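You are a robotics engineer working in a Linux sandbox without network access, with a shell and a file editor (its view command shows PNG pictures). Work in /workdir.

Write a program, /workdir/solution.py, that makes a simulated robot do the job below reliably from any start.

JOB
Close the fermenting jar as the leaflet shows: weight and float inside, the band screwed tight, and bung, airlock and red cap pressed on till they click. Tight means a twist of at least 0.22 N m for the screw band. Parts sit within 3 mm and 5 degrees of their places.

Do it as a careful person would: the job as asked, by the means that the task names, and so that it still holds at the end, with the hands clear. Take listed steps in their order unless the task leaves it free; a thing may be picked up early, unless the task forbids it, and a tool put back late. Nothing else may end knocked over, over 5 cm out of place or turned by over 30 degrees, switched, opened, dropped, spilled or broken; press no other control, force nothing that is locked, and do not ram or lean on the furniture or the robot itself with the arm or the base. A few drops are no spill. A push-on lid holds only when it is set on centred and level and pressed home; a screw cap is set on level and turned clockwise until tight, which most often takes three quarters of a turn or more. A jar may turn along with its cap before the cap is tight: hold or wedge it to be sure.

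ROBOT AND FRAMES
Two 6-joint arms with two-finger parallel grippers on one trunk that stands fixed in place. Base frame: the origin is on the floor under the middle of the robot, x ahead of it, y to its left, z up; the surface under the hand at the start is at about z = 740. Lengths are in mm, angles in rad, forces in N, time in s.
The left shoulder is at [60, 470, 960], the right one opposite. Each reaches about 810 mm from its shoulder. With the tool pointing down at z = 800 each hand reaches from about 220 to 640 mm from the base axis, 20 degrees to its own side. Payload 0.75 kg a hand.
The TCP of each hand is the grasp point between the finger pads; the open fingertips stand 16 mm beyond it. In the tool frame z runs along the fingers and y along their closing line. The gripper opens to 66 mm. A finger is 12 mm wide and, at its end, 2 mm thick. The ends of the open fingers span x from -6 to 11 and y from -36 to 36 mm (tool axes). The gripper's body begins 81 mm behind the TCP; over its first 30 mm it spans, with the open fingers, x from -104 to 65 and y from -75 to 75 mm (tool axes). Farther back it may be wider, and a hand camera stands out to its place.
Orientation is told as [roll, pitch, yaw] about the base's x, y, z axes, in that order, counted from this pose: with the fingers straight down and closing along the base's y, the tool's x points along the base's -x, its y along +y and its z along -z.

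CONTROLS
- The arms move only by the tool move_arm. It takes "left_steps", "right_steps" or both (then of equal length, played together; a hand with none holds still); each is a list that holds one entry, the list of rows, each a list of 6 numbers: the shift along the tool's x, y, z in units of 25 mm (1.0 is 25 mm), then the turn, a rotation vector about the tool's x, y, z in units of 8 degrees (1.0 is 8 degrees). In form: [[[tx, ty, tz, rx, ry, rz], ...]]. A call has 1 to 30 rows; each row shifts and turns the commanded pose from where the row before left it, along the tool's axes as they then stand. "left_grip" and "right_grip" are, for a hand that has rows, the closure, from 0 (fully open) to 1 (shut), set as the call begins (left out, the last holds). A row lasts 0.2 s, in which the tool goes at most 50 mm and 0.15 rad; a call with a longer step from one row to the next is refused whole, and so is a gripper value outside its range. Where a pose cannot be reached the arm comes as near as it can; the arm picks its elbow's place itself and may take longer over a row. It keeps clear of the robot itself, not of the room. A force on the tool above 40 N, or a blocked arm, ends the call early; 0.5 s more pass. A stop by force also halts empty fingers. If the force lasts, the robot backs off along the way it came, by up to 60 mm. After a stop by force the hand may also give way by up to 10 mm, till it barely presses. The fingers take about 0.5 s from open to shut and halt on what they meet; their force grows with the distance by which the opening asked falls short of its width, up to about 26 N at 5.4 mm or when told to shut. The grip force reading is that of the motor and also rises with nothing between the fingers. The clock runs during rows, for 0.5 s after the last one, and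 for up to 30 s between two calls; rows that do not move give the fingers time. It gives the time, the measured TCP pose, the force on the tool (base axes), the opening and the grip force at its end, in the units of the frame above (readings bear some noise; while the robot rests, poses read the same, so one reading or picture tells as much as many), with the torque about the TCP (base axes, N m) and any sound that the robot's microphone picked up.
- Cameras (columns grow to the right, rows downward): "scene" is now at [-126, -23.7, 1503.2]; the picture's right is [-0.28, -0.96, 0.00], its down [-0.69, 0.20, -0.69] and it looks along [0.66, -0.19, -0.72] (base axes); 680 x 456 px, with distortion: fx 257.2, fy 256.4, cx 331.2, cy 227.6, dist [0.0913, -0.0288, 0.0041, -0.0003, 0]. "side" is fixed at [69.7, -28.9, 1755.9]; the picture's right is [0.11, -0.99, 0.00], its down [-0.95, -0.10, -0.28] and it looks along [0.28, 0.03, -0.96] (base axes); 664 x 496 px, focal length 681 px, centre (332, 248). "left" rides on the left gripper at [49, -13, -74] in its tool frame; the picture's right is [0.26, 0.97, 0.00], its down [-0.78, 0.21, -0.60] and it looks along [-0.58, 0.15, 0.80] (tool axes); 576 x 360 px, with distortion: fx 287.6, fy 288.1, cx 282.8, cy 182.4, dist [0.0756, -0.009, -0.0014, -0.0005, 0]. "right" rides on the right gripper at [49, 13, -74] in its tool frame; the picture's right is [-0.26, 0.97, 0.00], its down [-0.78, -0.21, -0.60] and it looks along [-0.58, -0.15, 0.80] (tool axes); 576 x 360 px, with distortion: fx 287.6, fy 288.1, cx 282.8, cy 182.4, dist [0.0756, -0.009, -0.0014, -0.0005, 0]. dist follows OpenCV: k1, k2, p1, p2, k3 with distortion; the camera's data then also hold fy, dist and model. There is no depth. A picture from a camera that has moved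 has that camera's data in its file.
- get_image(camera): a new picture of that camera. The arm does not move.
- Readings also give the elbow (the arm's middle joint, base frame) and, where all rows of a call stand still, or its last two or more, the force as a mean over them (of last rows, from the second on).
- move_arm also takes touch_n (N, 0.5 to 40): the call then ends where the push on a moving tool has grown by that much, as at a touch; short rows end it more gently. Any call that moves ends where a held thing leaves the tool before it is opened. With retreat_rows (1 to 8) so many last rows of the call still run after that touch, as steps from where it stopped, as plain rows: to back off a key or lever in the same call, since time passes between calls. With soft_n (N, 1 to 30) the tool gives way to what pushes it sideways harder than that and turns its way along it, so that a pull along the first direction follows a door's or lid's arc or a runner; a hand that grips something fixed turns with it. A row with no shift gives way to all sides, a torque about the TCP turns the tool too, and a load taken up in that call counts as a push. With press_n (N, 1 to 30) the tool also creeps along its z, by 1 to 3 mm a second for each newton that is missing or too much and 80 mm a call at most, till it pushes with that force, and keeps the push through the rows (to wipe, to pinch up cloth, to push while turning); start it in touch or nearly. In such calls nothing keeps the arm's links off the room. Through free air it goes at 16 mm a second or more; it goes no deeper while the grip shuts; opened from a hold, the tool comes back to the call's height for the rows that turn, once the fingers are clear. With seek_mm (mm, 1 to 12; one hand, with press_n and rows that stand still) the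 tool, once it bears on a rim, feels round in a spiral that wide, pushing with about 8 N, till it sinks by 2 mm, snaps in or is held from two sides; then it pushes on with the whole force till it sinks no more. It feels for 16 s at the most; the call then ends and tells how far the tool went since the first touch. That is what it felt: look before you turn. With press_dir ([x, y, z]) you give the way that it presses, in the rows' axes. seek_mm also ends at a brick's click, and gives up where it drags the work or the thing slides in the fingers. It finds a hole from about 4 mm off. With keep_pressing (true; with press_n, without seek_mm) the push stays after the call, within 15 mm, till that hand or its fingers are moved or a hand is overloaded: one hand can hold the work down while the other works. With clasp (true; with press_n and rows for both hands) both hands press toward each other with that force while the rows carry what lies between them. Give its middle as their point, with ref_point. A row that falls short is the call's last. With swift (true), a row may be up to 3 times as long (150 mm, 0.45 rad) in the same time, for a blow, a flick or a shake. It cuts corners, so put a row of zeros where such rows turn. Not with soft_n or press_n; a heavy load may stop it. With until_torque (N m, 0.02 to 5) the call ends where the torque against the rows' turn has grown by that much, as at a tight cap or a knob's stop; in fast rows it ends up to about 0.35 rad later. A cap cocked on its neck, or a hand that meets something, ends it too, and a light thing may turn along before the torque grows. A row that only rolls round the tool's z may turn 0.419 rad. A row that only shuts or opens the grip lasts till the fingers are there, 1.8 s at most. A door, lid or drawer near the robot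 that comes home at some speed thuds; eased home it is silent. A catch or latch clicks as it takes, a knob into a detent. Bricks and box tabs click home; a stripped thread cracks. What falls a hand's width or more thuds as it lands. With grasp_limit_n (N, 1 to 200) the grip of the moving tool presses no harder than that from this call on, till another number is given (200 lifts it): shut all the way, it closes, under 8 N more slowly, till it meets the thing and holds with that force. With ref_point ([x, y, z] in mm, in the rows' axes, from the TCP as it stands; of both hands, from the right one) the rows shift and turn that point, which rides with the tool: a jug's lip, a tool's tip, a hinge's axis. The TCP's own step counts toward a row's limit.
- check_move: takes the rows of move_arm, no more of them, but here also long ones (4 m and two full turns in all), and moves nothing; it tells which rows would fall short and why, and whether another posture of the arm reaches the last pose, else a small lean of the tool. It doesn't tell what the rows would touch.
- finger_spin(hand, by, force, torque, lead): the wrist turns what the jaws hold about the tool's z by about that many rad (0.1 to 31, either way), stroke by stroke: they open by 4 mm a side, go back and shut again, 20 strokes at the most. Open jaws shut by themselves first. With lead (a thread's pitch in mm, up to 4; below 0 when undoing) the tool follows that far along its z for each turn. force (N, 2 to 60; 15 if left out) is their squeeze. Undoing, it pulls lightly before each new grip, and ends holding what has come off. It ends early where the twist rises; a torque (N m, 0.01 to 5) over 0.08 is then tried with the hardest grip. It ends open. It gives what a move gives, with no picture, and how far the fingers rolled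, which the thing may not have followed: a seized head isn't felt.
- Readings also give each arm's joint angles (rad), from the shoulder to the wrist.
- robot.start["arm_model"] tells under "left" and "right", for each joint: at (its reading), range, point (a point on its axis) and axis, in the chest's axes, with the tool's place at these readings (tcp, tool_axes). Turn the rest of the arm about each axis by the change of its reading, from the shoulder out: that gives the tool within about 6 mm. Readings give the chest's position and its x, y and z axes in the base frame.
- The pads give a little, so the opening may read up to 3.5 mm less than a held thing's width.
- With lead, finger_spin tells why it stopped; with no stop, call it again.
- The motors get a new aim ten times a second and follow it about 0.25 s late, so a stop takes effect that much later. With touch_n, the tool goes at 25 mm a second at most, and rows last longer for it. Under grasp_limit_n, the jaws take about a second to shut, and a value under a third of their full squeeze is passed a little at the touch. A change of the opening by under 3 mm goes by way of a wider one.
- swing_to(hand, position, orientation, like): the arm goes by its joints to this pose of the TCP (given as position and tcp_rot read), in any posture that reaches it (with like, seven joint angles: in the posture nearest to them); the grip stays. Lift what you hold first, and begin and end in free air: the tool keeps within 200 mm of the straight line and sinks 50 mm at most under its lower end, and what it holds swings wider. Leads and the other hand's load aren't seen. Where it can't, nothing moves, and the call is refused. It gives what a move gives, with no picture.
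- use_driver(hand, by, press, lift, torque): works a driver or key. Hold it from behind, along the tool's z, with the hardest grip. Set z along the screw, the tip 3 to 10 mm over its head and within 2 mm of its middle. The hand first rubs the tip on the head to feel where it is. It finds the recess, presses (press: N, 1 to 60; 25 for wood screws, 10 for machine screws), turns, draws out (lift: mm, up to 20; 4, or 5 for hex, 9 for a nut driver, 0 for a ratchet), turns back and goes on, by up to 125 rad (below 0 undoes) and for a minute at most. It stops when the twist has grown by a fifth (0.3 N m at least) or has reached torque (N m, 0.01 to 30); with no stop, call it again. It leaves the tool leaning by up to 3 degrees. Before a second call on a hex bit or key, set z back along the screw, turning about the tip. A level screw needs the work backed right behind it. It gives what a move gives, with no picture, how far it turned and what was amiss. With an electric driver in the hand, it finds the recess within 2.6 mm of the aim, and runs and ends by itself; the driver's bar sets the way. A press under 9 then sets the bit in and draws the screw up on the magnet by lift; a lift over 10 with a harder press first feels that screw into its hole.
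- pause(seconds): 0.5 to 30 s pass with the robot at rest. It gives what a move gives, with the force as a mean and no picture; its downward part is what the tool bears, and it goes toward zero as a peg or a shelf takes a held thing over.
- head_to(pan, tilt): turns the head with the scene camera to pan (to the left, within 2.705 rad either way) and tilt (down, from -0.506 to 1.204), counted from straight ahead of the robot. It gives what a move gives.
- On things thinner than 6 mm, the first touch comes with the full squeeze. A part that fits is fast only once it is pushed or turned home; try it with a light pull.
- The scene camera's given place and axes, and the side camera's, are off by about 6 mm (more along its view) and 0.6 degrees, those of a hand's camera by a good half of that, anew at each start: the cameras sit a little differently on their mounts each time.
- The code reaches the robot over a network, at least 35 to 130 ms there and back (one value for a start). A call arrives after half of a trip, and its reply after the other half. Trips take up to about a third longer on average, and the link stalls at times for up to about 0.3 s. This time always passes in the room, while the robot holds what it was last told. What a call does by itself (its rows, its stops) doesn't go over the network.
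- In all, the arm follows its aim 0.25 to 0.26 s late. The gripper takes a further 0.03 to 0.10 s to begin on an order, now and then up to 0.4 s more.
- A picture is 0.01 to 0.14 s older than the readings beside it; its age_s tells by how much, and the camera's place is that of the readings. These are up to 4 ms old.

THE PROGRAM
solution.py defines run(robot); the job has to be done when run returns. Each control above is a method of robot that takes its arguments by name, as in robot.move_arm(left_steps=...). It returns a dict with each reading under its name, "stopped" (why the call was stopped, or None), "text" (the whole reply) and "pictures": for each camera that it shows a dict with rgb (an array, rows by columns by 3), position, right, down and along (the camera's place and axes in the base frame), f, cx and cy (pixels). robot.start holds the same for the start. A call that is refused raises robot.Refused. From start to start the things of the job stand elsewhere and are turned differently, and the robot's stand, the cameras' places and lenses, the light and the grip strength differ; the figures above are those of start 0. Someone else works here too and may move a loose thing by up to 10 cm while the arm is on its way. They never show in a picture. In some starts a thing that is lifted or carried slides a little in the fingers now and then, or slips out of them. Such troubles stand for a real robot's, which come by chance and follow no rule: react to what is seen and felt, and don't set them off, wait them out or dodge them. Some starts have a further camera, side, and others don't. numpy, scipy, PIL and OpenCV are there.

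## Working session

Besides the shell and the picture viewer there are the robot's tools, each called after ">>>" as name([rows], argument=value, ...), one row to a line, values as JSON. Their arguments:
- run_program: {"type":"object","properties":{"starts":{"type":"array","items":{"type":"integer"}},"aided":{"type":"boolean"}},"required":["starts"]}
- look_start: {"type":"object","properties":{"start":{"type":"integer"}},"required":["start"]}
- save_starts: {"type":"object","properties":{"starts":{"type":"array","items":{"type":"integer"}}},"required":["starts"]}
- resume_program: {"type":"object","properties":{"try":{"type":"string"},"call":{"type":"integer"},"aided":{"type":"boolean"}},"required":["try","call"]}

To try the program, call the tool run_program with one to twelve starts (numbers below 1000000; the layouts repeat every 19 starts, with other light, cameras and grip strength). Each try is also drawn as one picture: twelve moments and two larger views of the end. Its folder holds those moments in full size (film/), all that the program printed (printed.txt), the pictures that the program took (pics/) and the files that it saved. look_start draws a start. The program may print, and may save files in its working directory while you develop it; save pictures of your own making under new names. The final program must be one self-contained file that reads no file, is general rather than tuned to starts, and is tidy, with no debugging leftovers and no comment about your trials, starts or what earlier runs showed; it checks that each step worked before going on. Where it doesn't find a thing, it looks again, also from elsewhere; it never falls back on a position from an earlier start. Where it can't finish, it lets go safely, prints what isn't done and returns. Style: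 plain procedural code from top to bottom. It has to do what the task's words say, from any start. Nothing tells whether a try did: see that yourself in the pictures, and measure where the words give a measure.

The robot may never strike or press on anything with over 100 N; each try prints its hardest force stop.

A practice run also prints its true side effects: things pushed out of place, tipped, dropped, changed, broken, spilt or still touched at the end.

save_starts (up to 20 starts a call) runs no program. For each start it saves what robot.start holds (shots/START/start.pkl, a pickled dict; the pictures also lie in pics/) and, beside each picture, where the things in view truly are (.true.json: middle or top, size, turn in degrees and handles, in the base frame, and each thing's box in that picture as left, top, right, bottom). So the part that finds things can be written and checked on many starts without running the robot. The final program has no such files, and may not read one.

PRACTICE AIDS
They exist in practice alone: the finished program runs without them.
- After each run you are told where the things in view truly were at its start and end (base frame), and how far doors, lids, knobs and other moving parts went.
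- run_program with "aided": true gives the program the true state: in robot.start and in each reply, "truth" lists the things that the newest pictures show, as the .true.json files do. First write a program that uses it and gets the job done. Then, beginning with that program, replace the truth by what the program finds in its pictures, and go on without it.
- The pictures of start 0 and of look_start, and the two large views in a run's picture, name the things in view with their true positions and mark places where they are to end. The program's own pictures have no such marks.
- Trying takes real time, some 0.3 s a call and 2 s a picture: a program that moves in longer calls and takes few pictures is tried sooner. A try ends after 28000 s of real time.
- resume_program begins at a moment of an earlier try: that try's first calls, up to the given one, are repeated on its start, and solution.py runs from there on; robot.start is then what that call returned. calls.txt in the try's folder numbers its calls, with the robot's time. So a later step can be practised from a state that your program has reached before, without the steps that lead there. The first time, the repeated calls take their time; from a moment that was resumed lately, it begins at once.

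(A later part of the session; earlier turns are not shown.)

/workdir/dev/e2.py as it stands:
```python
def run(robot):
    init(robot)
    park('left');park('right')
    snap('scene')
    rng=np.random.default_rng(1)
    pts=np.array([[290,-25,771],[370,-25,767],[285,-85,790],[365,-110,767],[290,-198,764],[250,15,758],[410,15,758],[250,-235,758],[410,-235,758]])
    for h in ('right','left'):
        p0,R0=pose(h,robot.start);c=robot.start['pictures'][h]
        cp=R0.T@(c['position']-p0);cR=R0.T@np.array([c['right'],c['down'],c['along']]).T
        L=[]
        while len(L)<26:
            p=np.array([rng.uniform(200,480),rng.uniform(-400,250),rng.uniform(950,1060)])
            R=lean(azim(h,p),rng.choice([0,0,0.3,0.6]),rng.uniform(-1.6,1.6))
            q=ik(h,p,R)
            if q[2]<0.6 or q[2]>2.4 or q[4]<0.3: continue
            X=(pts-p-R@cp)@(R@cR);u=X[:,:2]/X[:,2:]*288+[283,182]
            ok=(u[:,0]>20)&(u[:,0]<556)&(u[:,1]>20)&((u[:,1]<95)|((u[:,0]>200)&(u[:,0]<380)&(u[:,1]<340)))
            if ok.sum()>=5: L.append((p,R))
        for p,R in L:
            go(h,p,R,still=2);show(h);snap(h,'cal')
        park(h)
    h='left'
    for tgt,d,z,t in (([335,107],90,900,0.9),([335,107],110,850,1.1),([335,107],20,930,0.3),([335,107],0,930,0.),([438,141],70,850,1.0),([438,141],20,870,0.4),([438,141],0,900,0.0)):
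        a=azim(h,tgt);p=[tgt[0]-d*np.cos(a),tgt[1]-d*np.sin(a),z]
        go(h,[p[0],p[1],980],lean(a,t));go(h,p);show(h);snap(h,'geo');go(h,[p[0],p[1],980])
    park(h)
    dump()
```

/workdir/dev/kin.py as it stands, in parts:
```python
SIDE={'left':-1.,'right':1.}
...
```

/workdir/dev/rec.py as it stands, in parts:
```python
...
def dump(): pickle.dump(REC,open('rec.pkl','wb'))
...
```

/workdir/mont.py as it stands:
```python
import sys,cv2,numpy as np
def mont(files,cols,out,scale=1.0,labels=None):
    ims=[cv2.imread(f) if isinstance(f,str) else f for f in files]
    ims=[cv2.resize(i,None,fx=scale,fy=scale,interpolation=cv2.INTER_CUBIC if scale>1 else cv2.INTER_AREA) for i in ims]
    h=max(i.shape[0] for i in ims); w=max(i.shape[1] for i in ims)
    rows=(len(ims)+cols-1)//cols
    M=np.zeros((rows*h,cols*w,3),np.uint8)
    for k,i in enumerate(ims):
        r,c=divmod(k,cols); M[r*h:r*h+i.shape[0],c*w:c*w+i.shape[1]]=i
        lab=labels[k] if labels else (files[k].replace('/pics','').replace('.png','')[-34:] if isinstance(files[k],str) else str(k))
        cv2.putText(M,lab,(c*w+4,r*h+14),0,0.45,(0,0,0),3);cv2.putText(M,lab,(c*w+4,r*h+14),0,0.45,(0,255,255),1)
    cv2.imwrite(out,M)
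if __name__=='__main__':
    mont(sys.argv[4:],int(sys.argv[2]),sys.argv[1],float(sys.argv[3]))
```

View /workdir/v/a.png

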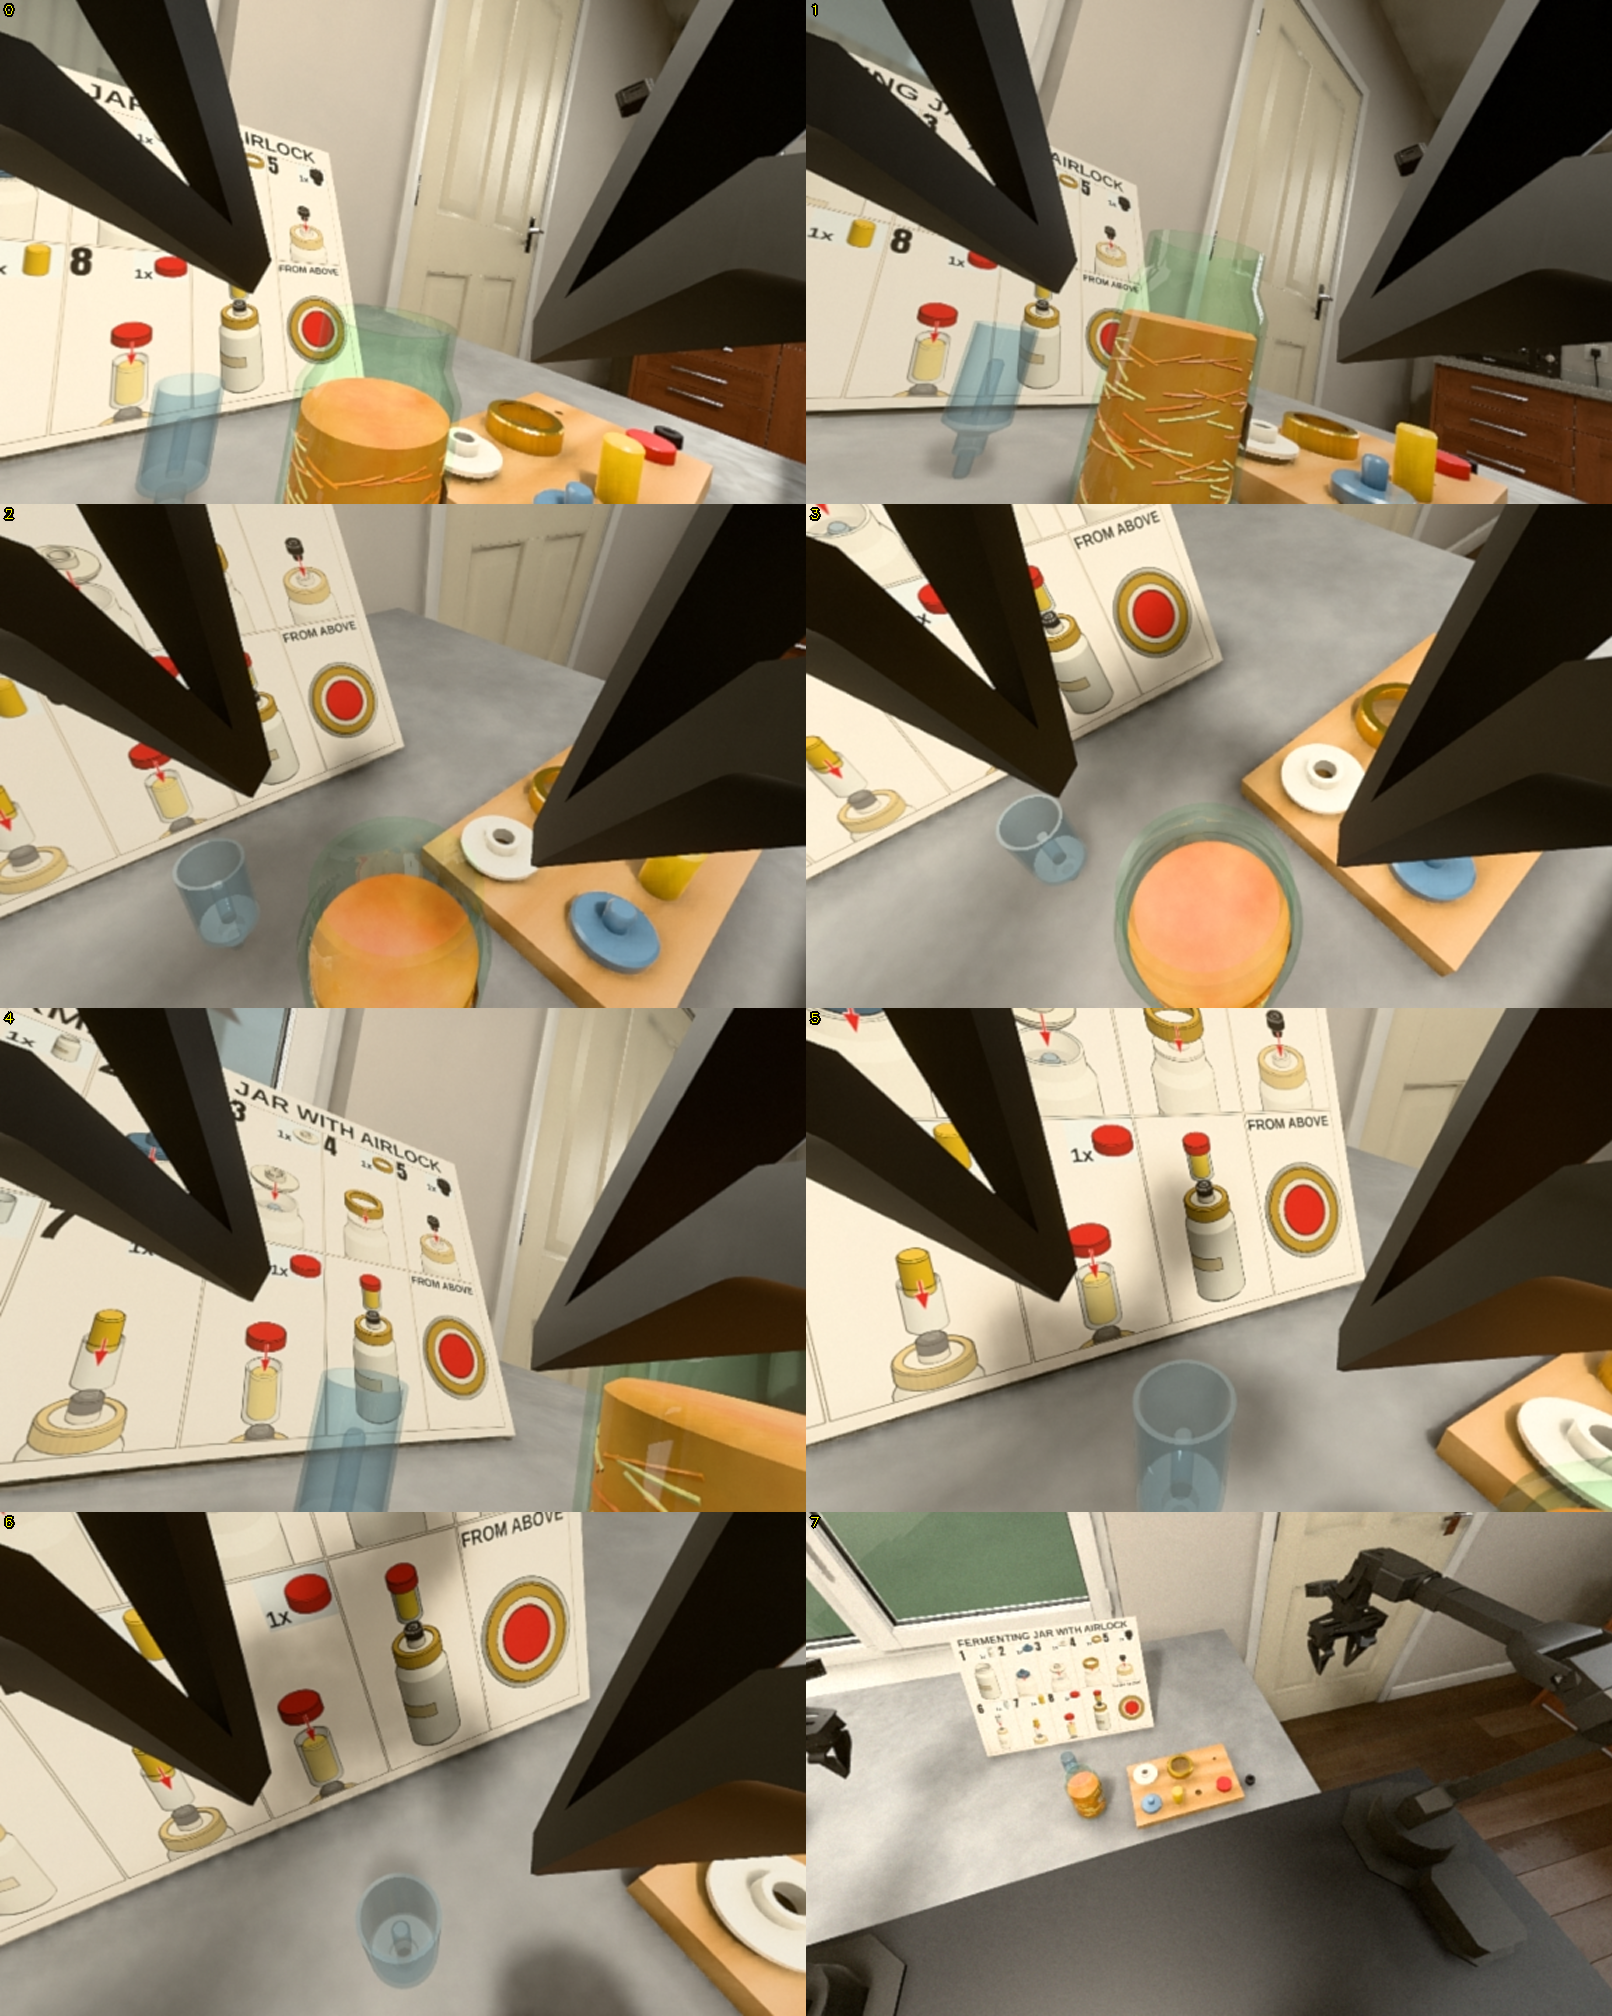

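```bash
cd /workdir; python3 mont.py v/a.png 4 0.85 shots/{1,2,3,4,5,6,7,8,9,10,11,12,13,14,15,16,17,18,19,0}/pics/000_right.png
```

```text
(no output)
```

View /workdir/v/a.png

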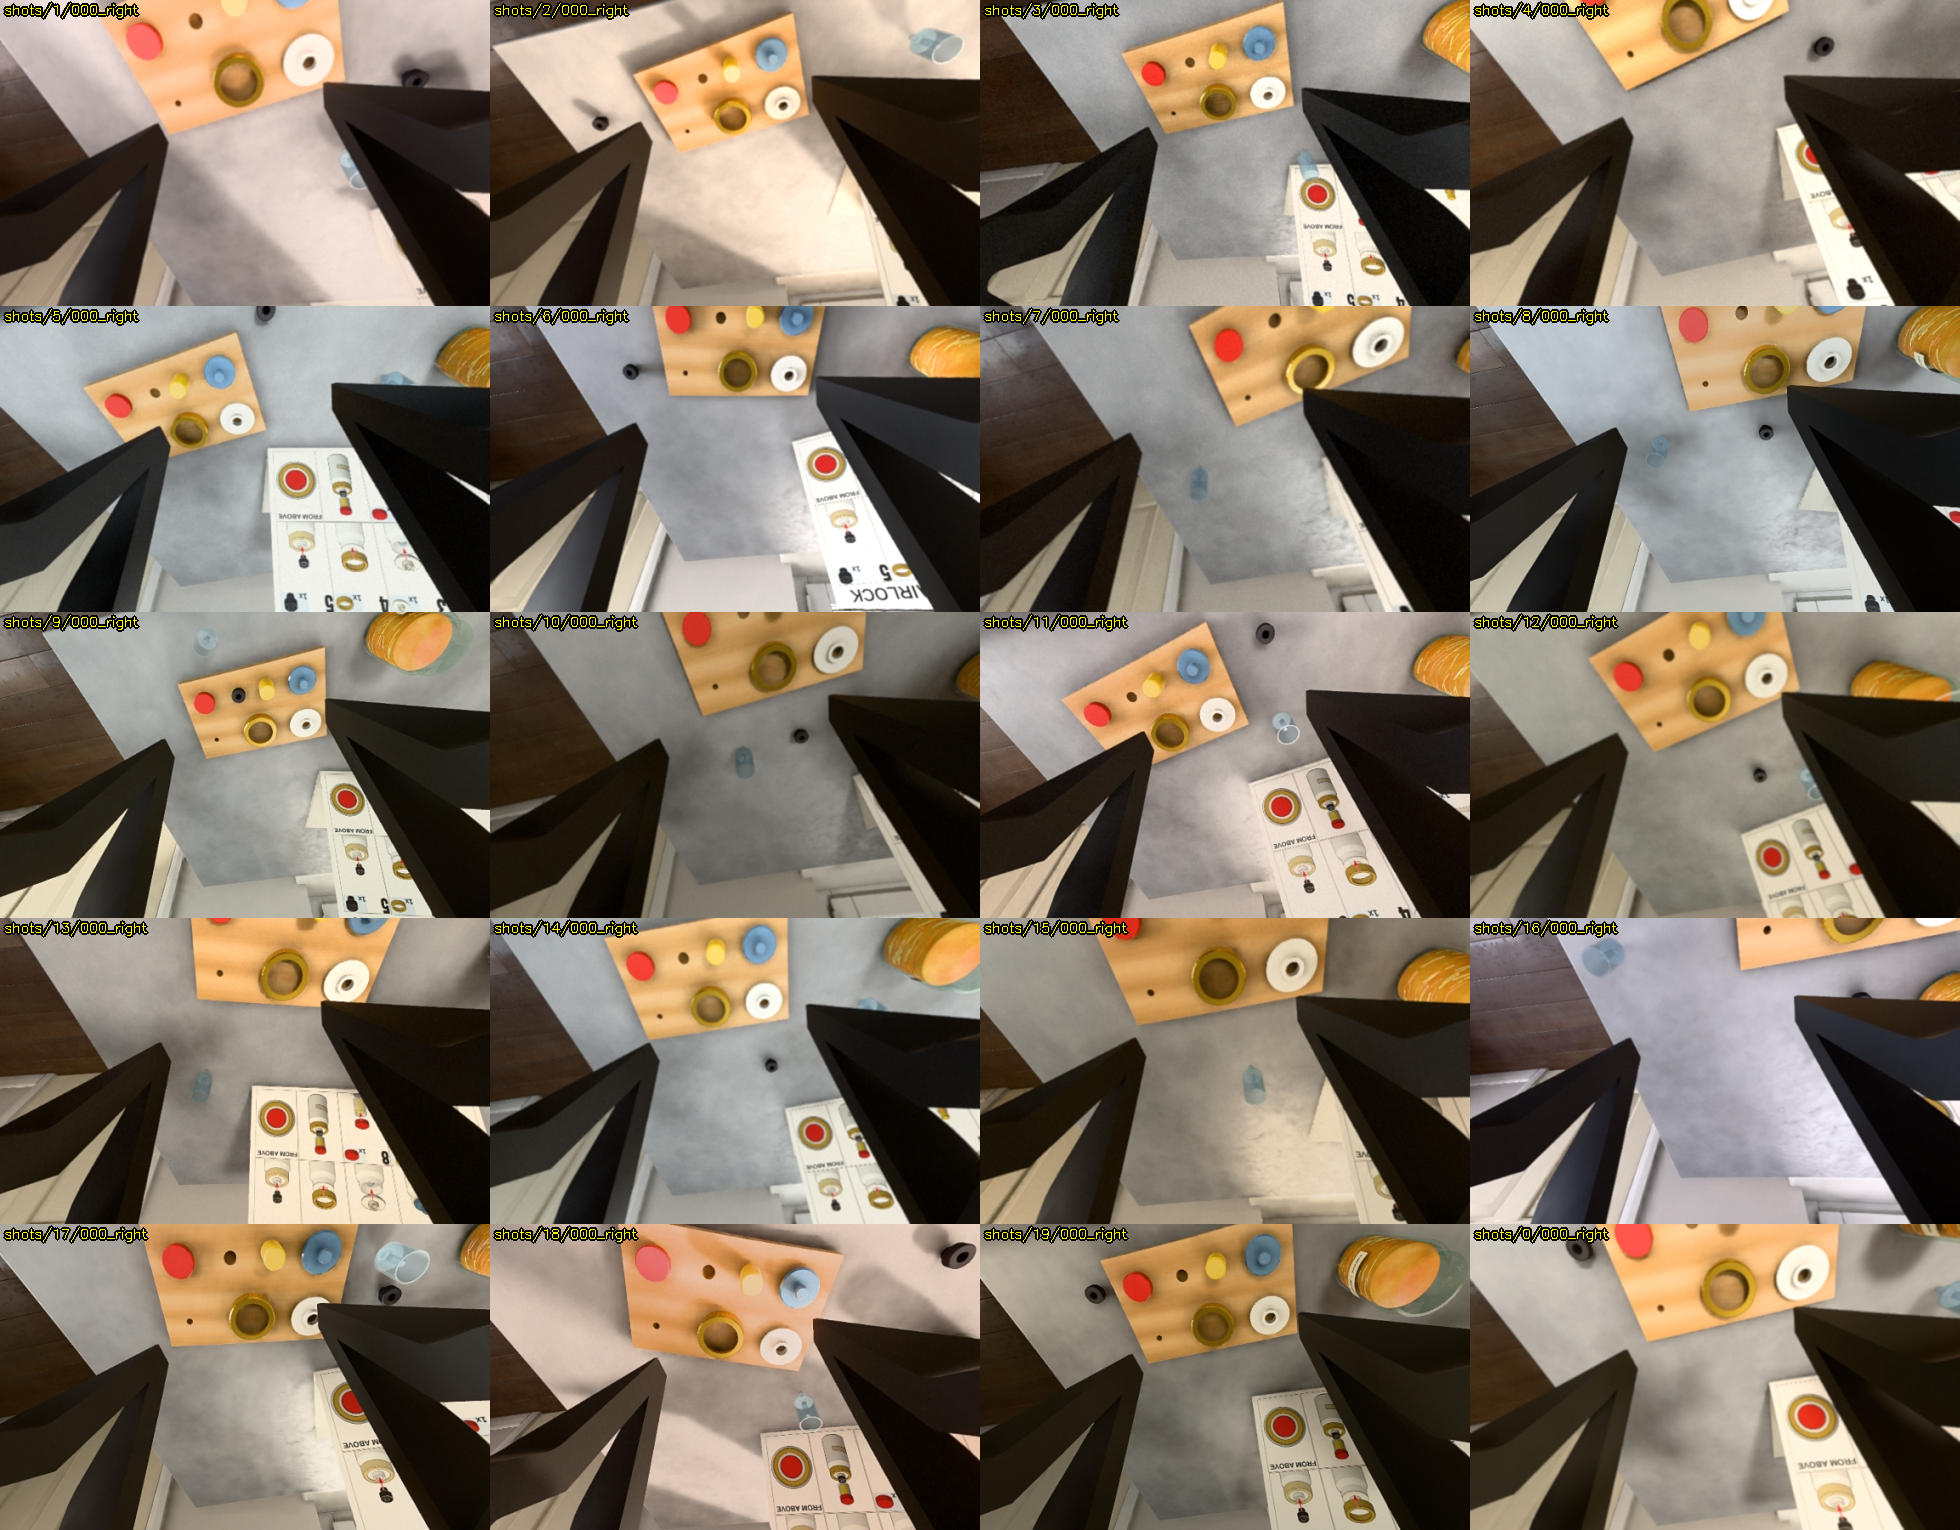

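```bash
cd /workdir; cat > dev/vis.py <<'E'
from scipy.optimize import least_squares
UP=np.array([0,0,1.])
def unit(v): return v/np.maximum(np.linalg.norm(v,axis=-1,keepdims=True),1e-9)
def turn(v): return Rot.from_rotvec(v).as_matrix()
def mkview(pic):
    R=np.array([pic['right'],pic['down'],pic['along']]).T
    u,_,v=np.linalg.svd(R)
    return dict(c=np.array(pic['position'],float),R=u@v,f=np.array([pic['f'],pic.get('fy',pic['f'])]),mid=np.array([pic['cx'],pic['cy']]),dist=np.array(pic.get('dist',np.zeros(5))),rgb=pic['rgb'],img=cv2.GaussianBlur(pic['rgb'].astype(np.float32),(0,0),0.7))
def pixel(v,C):
    k1,k2,p1,p2,k3=v['dist']
    z=np.maximum(C[...,2],1e-3);x=np.clip(C[...,0]/z,-1.7,1.7);y=np.clip(C[...,1]/z,-1.2,1.2);r=x*x+y*y
    g=1+r*(k1+r*(k2+r*k3))
    return np.stack([x*g+2*p1*x*y+p2*(r+2*x*x),y*g+p1*(r+2*y*y)+2*p2*x*y],-1)*v['f']+v['mid']
def project(v,X): return pixel(v,(X-v['c'])@v['R'])
def ray(v,uv):
    K=np.array([[v['f'][0],0,v['mid'][0]],[0,v['f'][1],v['mid'][1]],[0,0,1]])
    uv=np.asarray(uv,float)
    n=cv2.undistortPointsIter(uv.reshape(-1,1,2),K,v['dist'],None,None,(3,30,1e-8)).reshape(uv.shape)
    return unit(np.concatenate([n,np.ones_like(n[...,:1])],-1)@v['R'].T)
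def onplane(v,uv,z):
    d=ray(v,uv);return v['c']+d*((z-v['c'][2])/d[...,2:])
def sample(img,uv):
    s=uv.shape[:-1];m=uv.reshape(s[0],-1,2).astype(np.float32)
    return cv2.remap(img,m[...,0],m[...,1],cv2.INTER_LINEAR,borderMode=cv2.BORDER_REPLICATE).reshape(s+img.shape[2:])
SHAPE={
'weight':[(0,0),(23.3,0),(23.3,10),(7,10),(7,26),(0,26)],
'lid':[(8.3,0),(24.5,0),(24.5,4),(28.5,4),(28.5,7),(12.5,7),(12.5,18),(8.3,18)],
'band':[(29.5,0),(31.8,0),(31.8,18),(23,18),(23,16),(29.5,16)],
'float':[(0,0),(12,0),(12,41),(0,41)],
'cap':[(0,0),(19,0),(19,12),(0,12)],
'bung':[(4.5,0),(8,0),(8,12),(12,12),(12,24),(4.5,24)],
}
def inside(prof,r,z):
    ins=np.zeros(r.shape,bool)
    for (r0,z0),(r1,z1) in zip(prof,prof[1:]+prof[:1]):
        if z0!=z1: ins^=((z0>z)!=(z1>z))&(r<r0+(z-z0)*(r1-r0)/(z1-z0))
    return ins
def hidden(prof,base,axis,X,c):
    t=np.arange(1.5,120,1.0)
    P=X[:,None]+unit(c-X)[:,None]*t[:,None]-base
    z=P@axis;r=np.sqrt(np.maximum((P*P).sum(-1)-z*z,0))
    return inside(prof,r+0.1,z).any(1)
def outline(prof,base,axis,c,step=2.0):
    H=(c-base)@axis;u=c-base-H*axis;D=np.linalg.norm(u);u=u/D;w=np.cross(axis,u)
    X=[];T=[];I=[]
    for i,((r0,z0),(r1,z1)) in enumerate(zip(prof,prof[1:]+prof[:1])):
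        if r0>0:
            a=np.linspace(0,2*np.pi,int(np.clip(2*np.pi*round(r0)/step,12,90)),endpoint=False)[:,None]
            X.append(base+z0*axis+r0*(np.cos(a)*u+np.sin(a)*w));T.append(np.cos(a)*w-np.sin(a)*u);I+=[i]*len(a)
        if z1-z0>3 and r0>0:
            k=(r0+(r1-r0)/(z1-z0)*(H-z0))/D
            if abs(k)<0.95:
                t=np.linspace(0,1,int((z1-z0)/step)+2)[1:-1,None]
                for s in(1,-1):
                    e=k*u+s*np.sqrt(1-k*k)*w;d=(r1-r0)*e+(z1-z0)*axis
                    X.append(base+z0*axis+r0*e+t*d);T.append(unit(d)+0*t);I+=list(i+t[:,0])
    X=np.vstack(X);T=np.vstack(T);ok=~hidden(prof,base,axis,X,c)
    return X[ok],T[ok],np.array(I)[ok]
def normals(v,X,T):
    uv=project(v,X);t=unit(project(v,X+0.1*T)-uv)
    return uv,np.stack([t[:,1],-t[:,0]],-1)
def inview(v,uv,m=4):
    h,w=v['img'].shape[:2];ok=(uv[...,0]>m)&(uv[...,0]<w-1-m)&(uv[...,1]>m)&(uv[...,1]<h-1-m)
    if 'mask' in v: ok&=sample(v['mask'],uv)<0.5
    return ok
def edges(v,uv,n,reach):
    s=np.arange(-reach-1,reach+1.01,0.5);t=np.stack([-n[:,1],n[:,0]],-1)
    P=sum(sample(v['img'],(uv+k*t)[:,None]+s[:,None]*n[:,None]) for k in(-1.5,0,1.5))/3
    g=np.linalg.norm(P[:,2:]-P[:,:-2],axis=-1);s=s[1:-1]
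    pk=(g[:,1:-1]>=g[:,:-2])&(g[:,1:-1]>g[:,2:])
    sc=pk*np.sqrt(g[:,1:-1])*np.exp(-(s[1:-1]/reach)**2);k=sc.argmax(1)+1;i=np.arange(len(k))
    a,b,c=g[i,k-1],g[i,k],g[i,k+1]
    off=s[k]+0.25*np.clip((a-c)/np.minimum(a-2*b+c,-1e-6),-1,1)
    return uv+off[:,None]*n,np.where(sc.max(1)>0,np.clip((b-2.5)/12,0,1),0)
def overlay(v,X,k=3,box=None,col=(0,255,0),im=None):
    if im is None: im=cv2.resize(v['rgb'][...,::-1],None,fx=k,fy=k,interpolation=cv2.INTER_CUBIC)
    uv=project(v,X)
    for p in uv: cv2.circle(im,tuple(np.round((p+0.5)*k-0.5).astype(int).tolist()),0 if k<3 else 1,col,-1)
    if box:
        m=((uv.min(0)+uv.max(0))/2*k).astype(int);return cv2.getRectSubPix(im,(box,box),(float(m[0]),float(m[1])))
    return im
E
cat > dev/pnp.py <<'E'
for f in('base','kin','vis'): exec(open(f'dev/{f}.py').read())
from mont import mont
import sys
POS={'weight':(290,-25,758),'lid':(370,-25,758),'float':(285,-85,758),'band':(365,-110,758),'cap':(290,-198,758)}
def boardedges():
    C=np.array([[250,15,758],[410,15,758],[410,-235,758],[250,-235,758.]]);X=[];T=[]
    for a,b in zip(C,np.roll(C,1,0)):
        t=np.linspace(0.03,0.97,50)[:,None];X.append(a+t*(b-a));T.append(unit(b-a)+0*t)
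    return np.vstack(X),np.vstack(T)
def model(v):
    X,T=boardedges();X=[X];T=[T];L=[('board',i//50) for i in range(200)]
    for n,p in POS.items():
        x,t,i=outline(SHAPE[n],np.array(p,float),UP,v['c'],3);X.append(x);T.append(t);L+=[(n,k) for k in i]
    X=np.vstack(X);T=np.vstack(T);ok=np.ones(len(X),bool)
    for n,p in POS.items(): ok&=~hidden(SHAPE[n],np.array(p,float),UP,X,v['c'])
    ok&=~hidden([(0,0),(37,0),(37,135),(0,135)],v['jar'],UP,X,v['c'])
    return X[ok],T[ok],[l for l,o in zip(L,ok) if o]
def solve(r,mask):
    v=mkview(r['pic']);v['mask']=mask;v['jar']=np.array([*r['truth']['fermenting jar']['centre'][:2],740])
    v['c0'],v['R0']=v['c'],v['R']
    X,T,L=model(v)
    im=cv2.GaussianBlur(v['img'],(0,0),2.5);gx=cv2.Sobel(im,-1,1,0)/8;gy=cv2.Sobel(im,-1,0,1)/8
    G=np.dstack([(gx*gx-gy*gy).sum(-1),2*(gx*gy).sum(-1)])/((gx*gx+gy*gy).sum(-1)+25)[...,None]*(1-mask[...,None])
    G[:3]=0;G[-3:]=0;G[:,:3]=0;G[:,-3:]=0
    uv,n=normals(v,X,T);e=np.stack([n[:,0]**2-n[:,1]**2,2*n[:,0]*n[:,1]],-1)
    a=np.arange(-.14,.141,.01);W=np.array([(x,y,z) for x in a for y in a for z in(-.06,-.03,0,.03,.06)])
    Rs=turn(W);C=((X-v['c'])@v['R'])@Rs
    sc=(sample(G,pixel(v,C))*e).sum((1,2));v['R']=v['R']@Rs[sc.argmax()]
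    for reach in(7,5,4,3,2,2):
        X,T,L=model(v);uv,n=normals(v,X,T);m,w=edges(v,uv,n,reach);w=w*inview(v,uv)
        f=lambda p:((pixel(v,(X-v['c']-p[:3])@v['R']@turn(p[3:]))-m)*n).sum(1)*w
        s=least_squares(f,np.zeros(6),loss='cauchy',f_scale=reach/5,x_scale=[1,1,1,.003,.003,.003])
        v['c']=v['c']+s.x[:3];v['R']=v['R']@turn(s.x[3:])
    v['res']=np.median(abs(s.fun[w>.5]));v['n']=(w>.5).sum();v['X']=X;v['obs']=(X,m,n,w,L)
    return v
def fmask(R,h):
    M=np.percentile([r['pic']['rgb'].max(-1) for r in R if r['cam']==h],80,axis=0)
    return cv2.dilate((M<100).astype(np.float32),np.ones((11,11)))
if __name__=='__main__':
    out={}
    for st in(0,19,38,57):
        R=pickle.load(open(f'runs/003_start{st}/rec.pkl','rb'))
        for h in SIDE:
            mask=fmask(R,h);V=[]
            for r in R:
                if r['cam']==h and r['tag']=='cal':
                    v=solve(r,mask);v['last']=r['last'];v['cmd']=r['cmd'];del v['img'],v['mask'];V.append(v)
            print(st,h,np.array([v['res'] for v in V]))
            out[st,h]=V
    pickle.dump(out,open('v/pnp.pkl','wb'))
    mont([overlay(v,v['X'],2) for v in out[38,'right'][:4]],2,'v/a.png',0.8)
E
time PYTHONPATH=. python3 dev/pnp.py
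```

```text
Traceback (most recent call last):
  File "/workdir/dev/pnp.py", line 1, in <module>
    for f in('base','kin','vis'): exec(open(f'dev/{f}.py').read())
                                  ~~~~^^^^^^^^^^^^^^^^^^^^^^^^^^^^
  File "<string>", line 1, in <module>
ModuleNotFoundError: No module named 'cv2'

real	0m0.235s
user	0m0.143s
sys	0m0.046s
```

View /workdir/v/a.png

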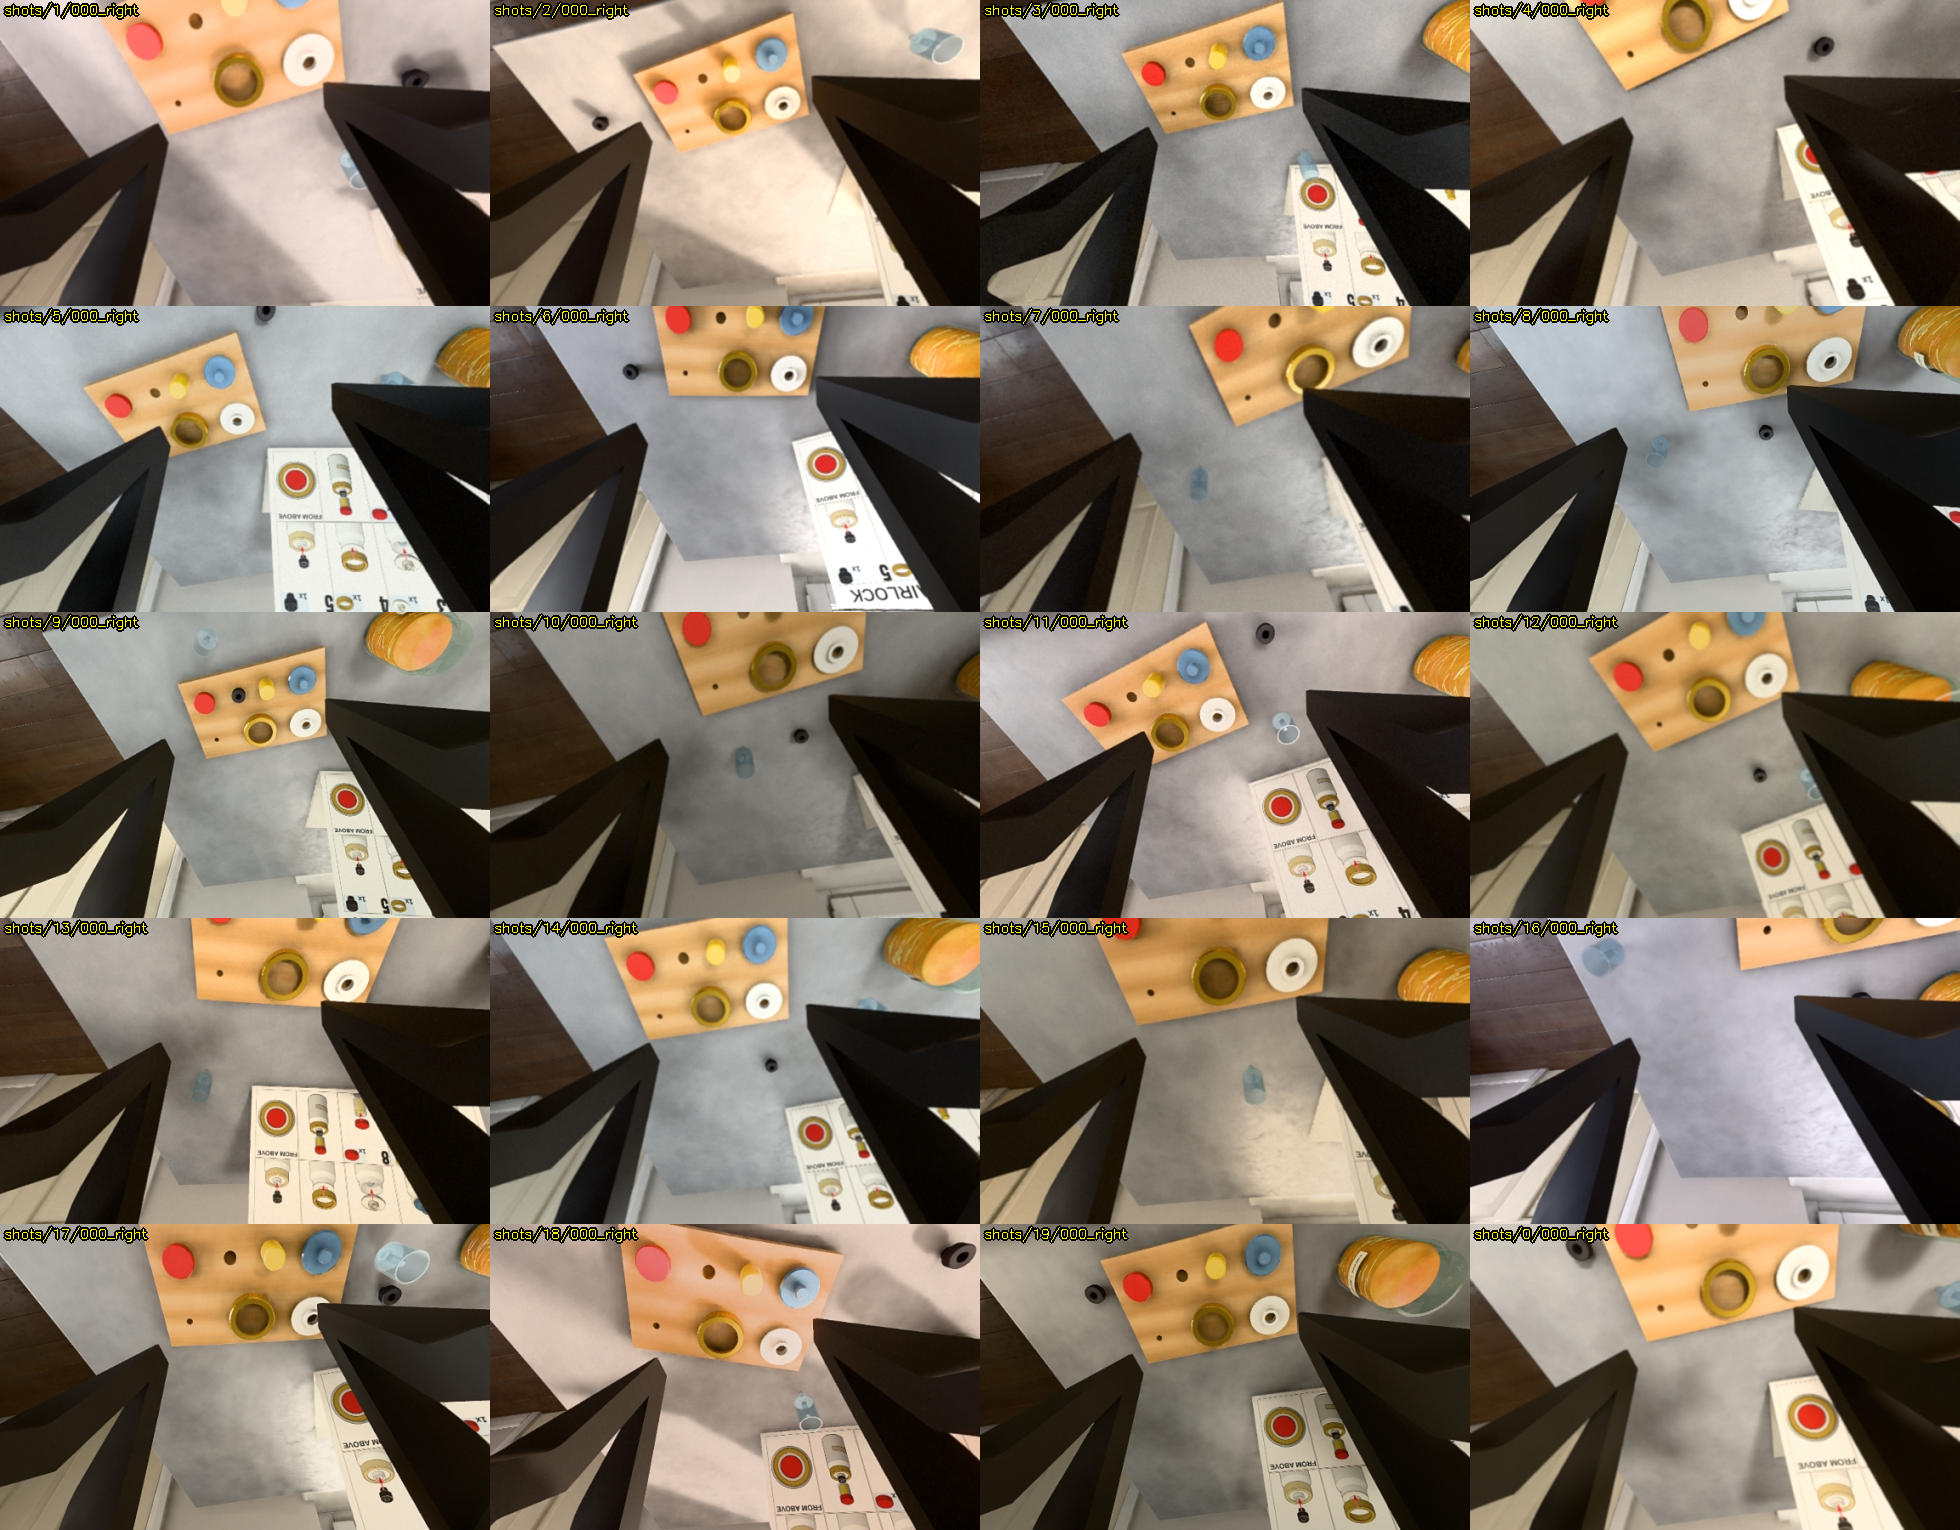

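```bash
cd /workdir; rm v/a.png; cp mont.py dev/; time python3 dev/pnp.py
```

```text
0 left [0.37 0.38 0.38 0.32 0.27 0.27 0.31 0.33 0.37 0.38 0.31 0.39 0.33 0.34 0.34 0.28 0.35 0.31 0.43 0.27 0.39 0.34 0.27 0.33 0.42 0.33]
0 right [0.3  0.34 0.32 0.37 0.41 0.46 0.37 0.35 0.27 0.32 0.41 0.37 0.43 0.28 0.36 0.26 0.38 0.36 0.33 0.34 0.4  0.35 0.48 0.41 0.36 0.36]
19 left [0.3  0.31 0.35 0.31 0.22 0.27 0.24 0.28 0.29 0.29 0.28 0.42 0.27 0.32 0.35 0.31 0.3  0.28 0.4  0.27 0.43 0.31 0.27 0.26 0.42 0.28]
19 right [0.31 0.34 0.26 0.32 0.33 0.41 0.3  0.28 0.24 0.28 0.27 0.27 0.3  0.35 0.19 0.31 0.2  0.39 0.29 0.29 0.26 0.33 0.3  0.36 0.34 0.31]
38 left [0.28 0.33 0.32 0.29 0.28 0.25 0.25 0.28 0.34 0.33 0.25 0.36 0.31 0.3  0.3  0.25 0.3  0.28 0.39 0.24 0.41 0.26 0.28 0.32 0.43 0.31]
38 right [0.29 0.32 0.28 0.35 0.35 0.42 0.33 0.23 0.23 0.35 0.28 0.33 0.33 0.45 0.24 0.31 0.2  0.39 0.33 0.34 0.27 0.33 0.34 0.42 0.37 0.34]
57 left [0.33 0.34 0.41 0.28 0.27 0.24 0.24 0.33 0.3  0.35 0.27 0.34 0.36 0.3  0.36 0.33 0.56 0.29 0.32 0.28 0.45 0.3  0.29 0.34 0.4  0.33]
57 right [0.33 0.29 0.35 0.31 0.41 0.39 0.34 0.22 0.34 0.31 0.39 0.32 0.41 0.31 0.36 0.26 0.41 0.29 0.38 0.24 0.39 0.31 0.43 0.36 0.33 0.26]
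real	1m44.333s
user	1m31.803s
sys	0m10.243s
```

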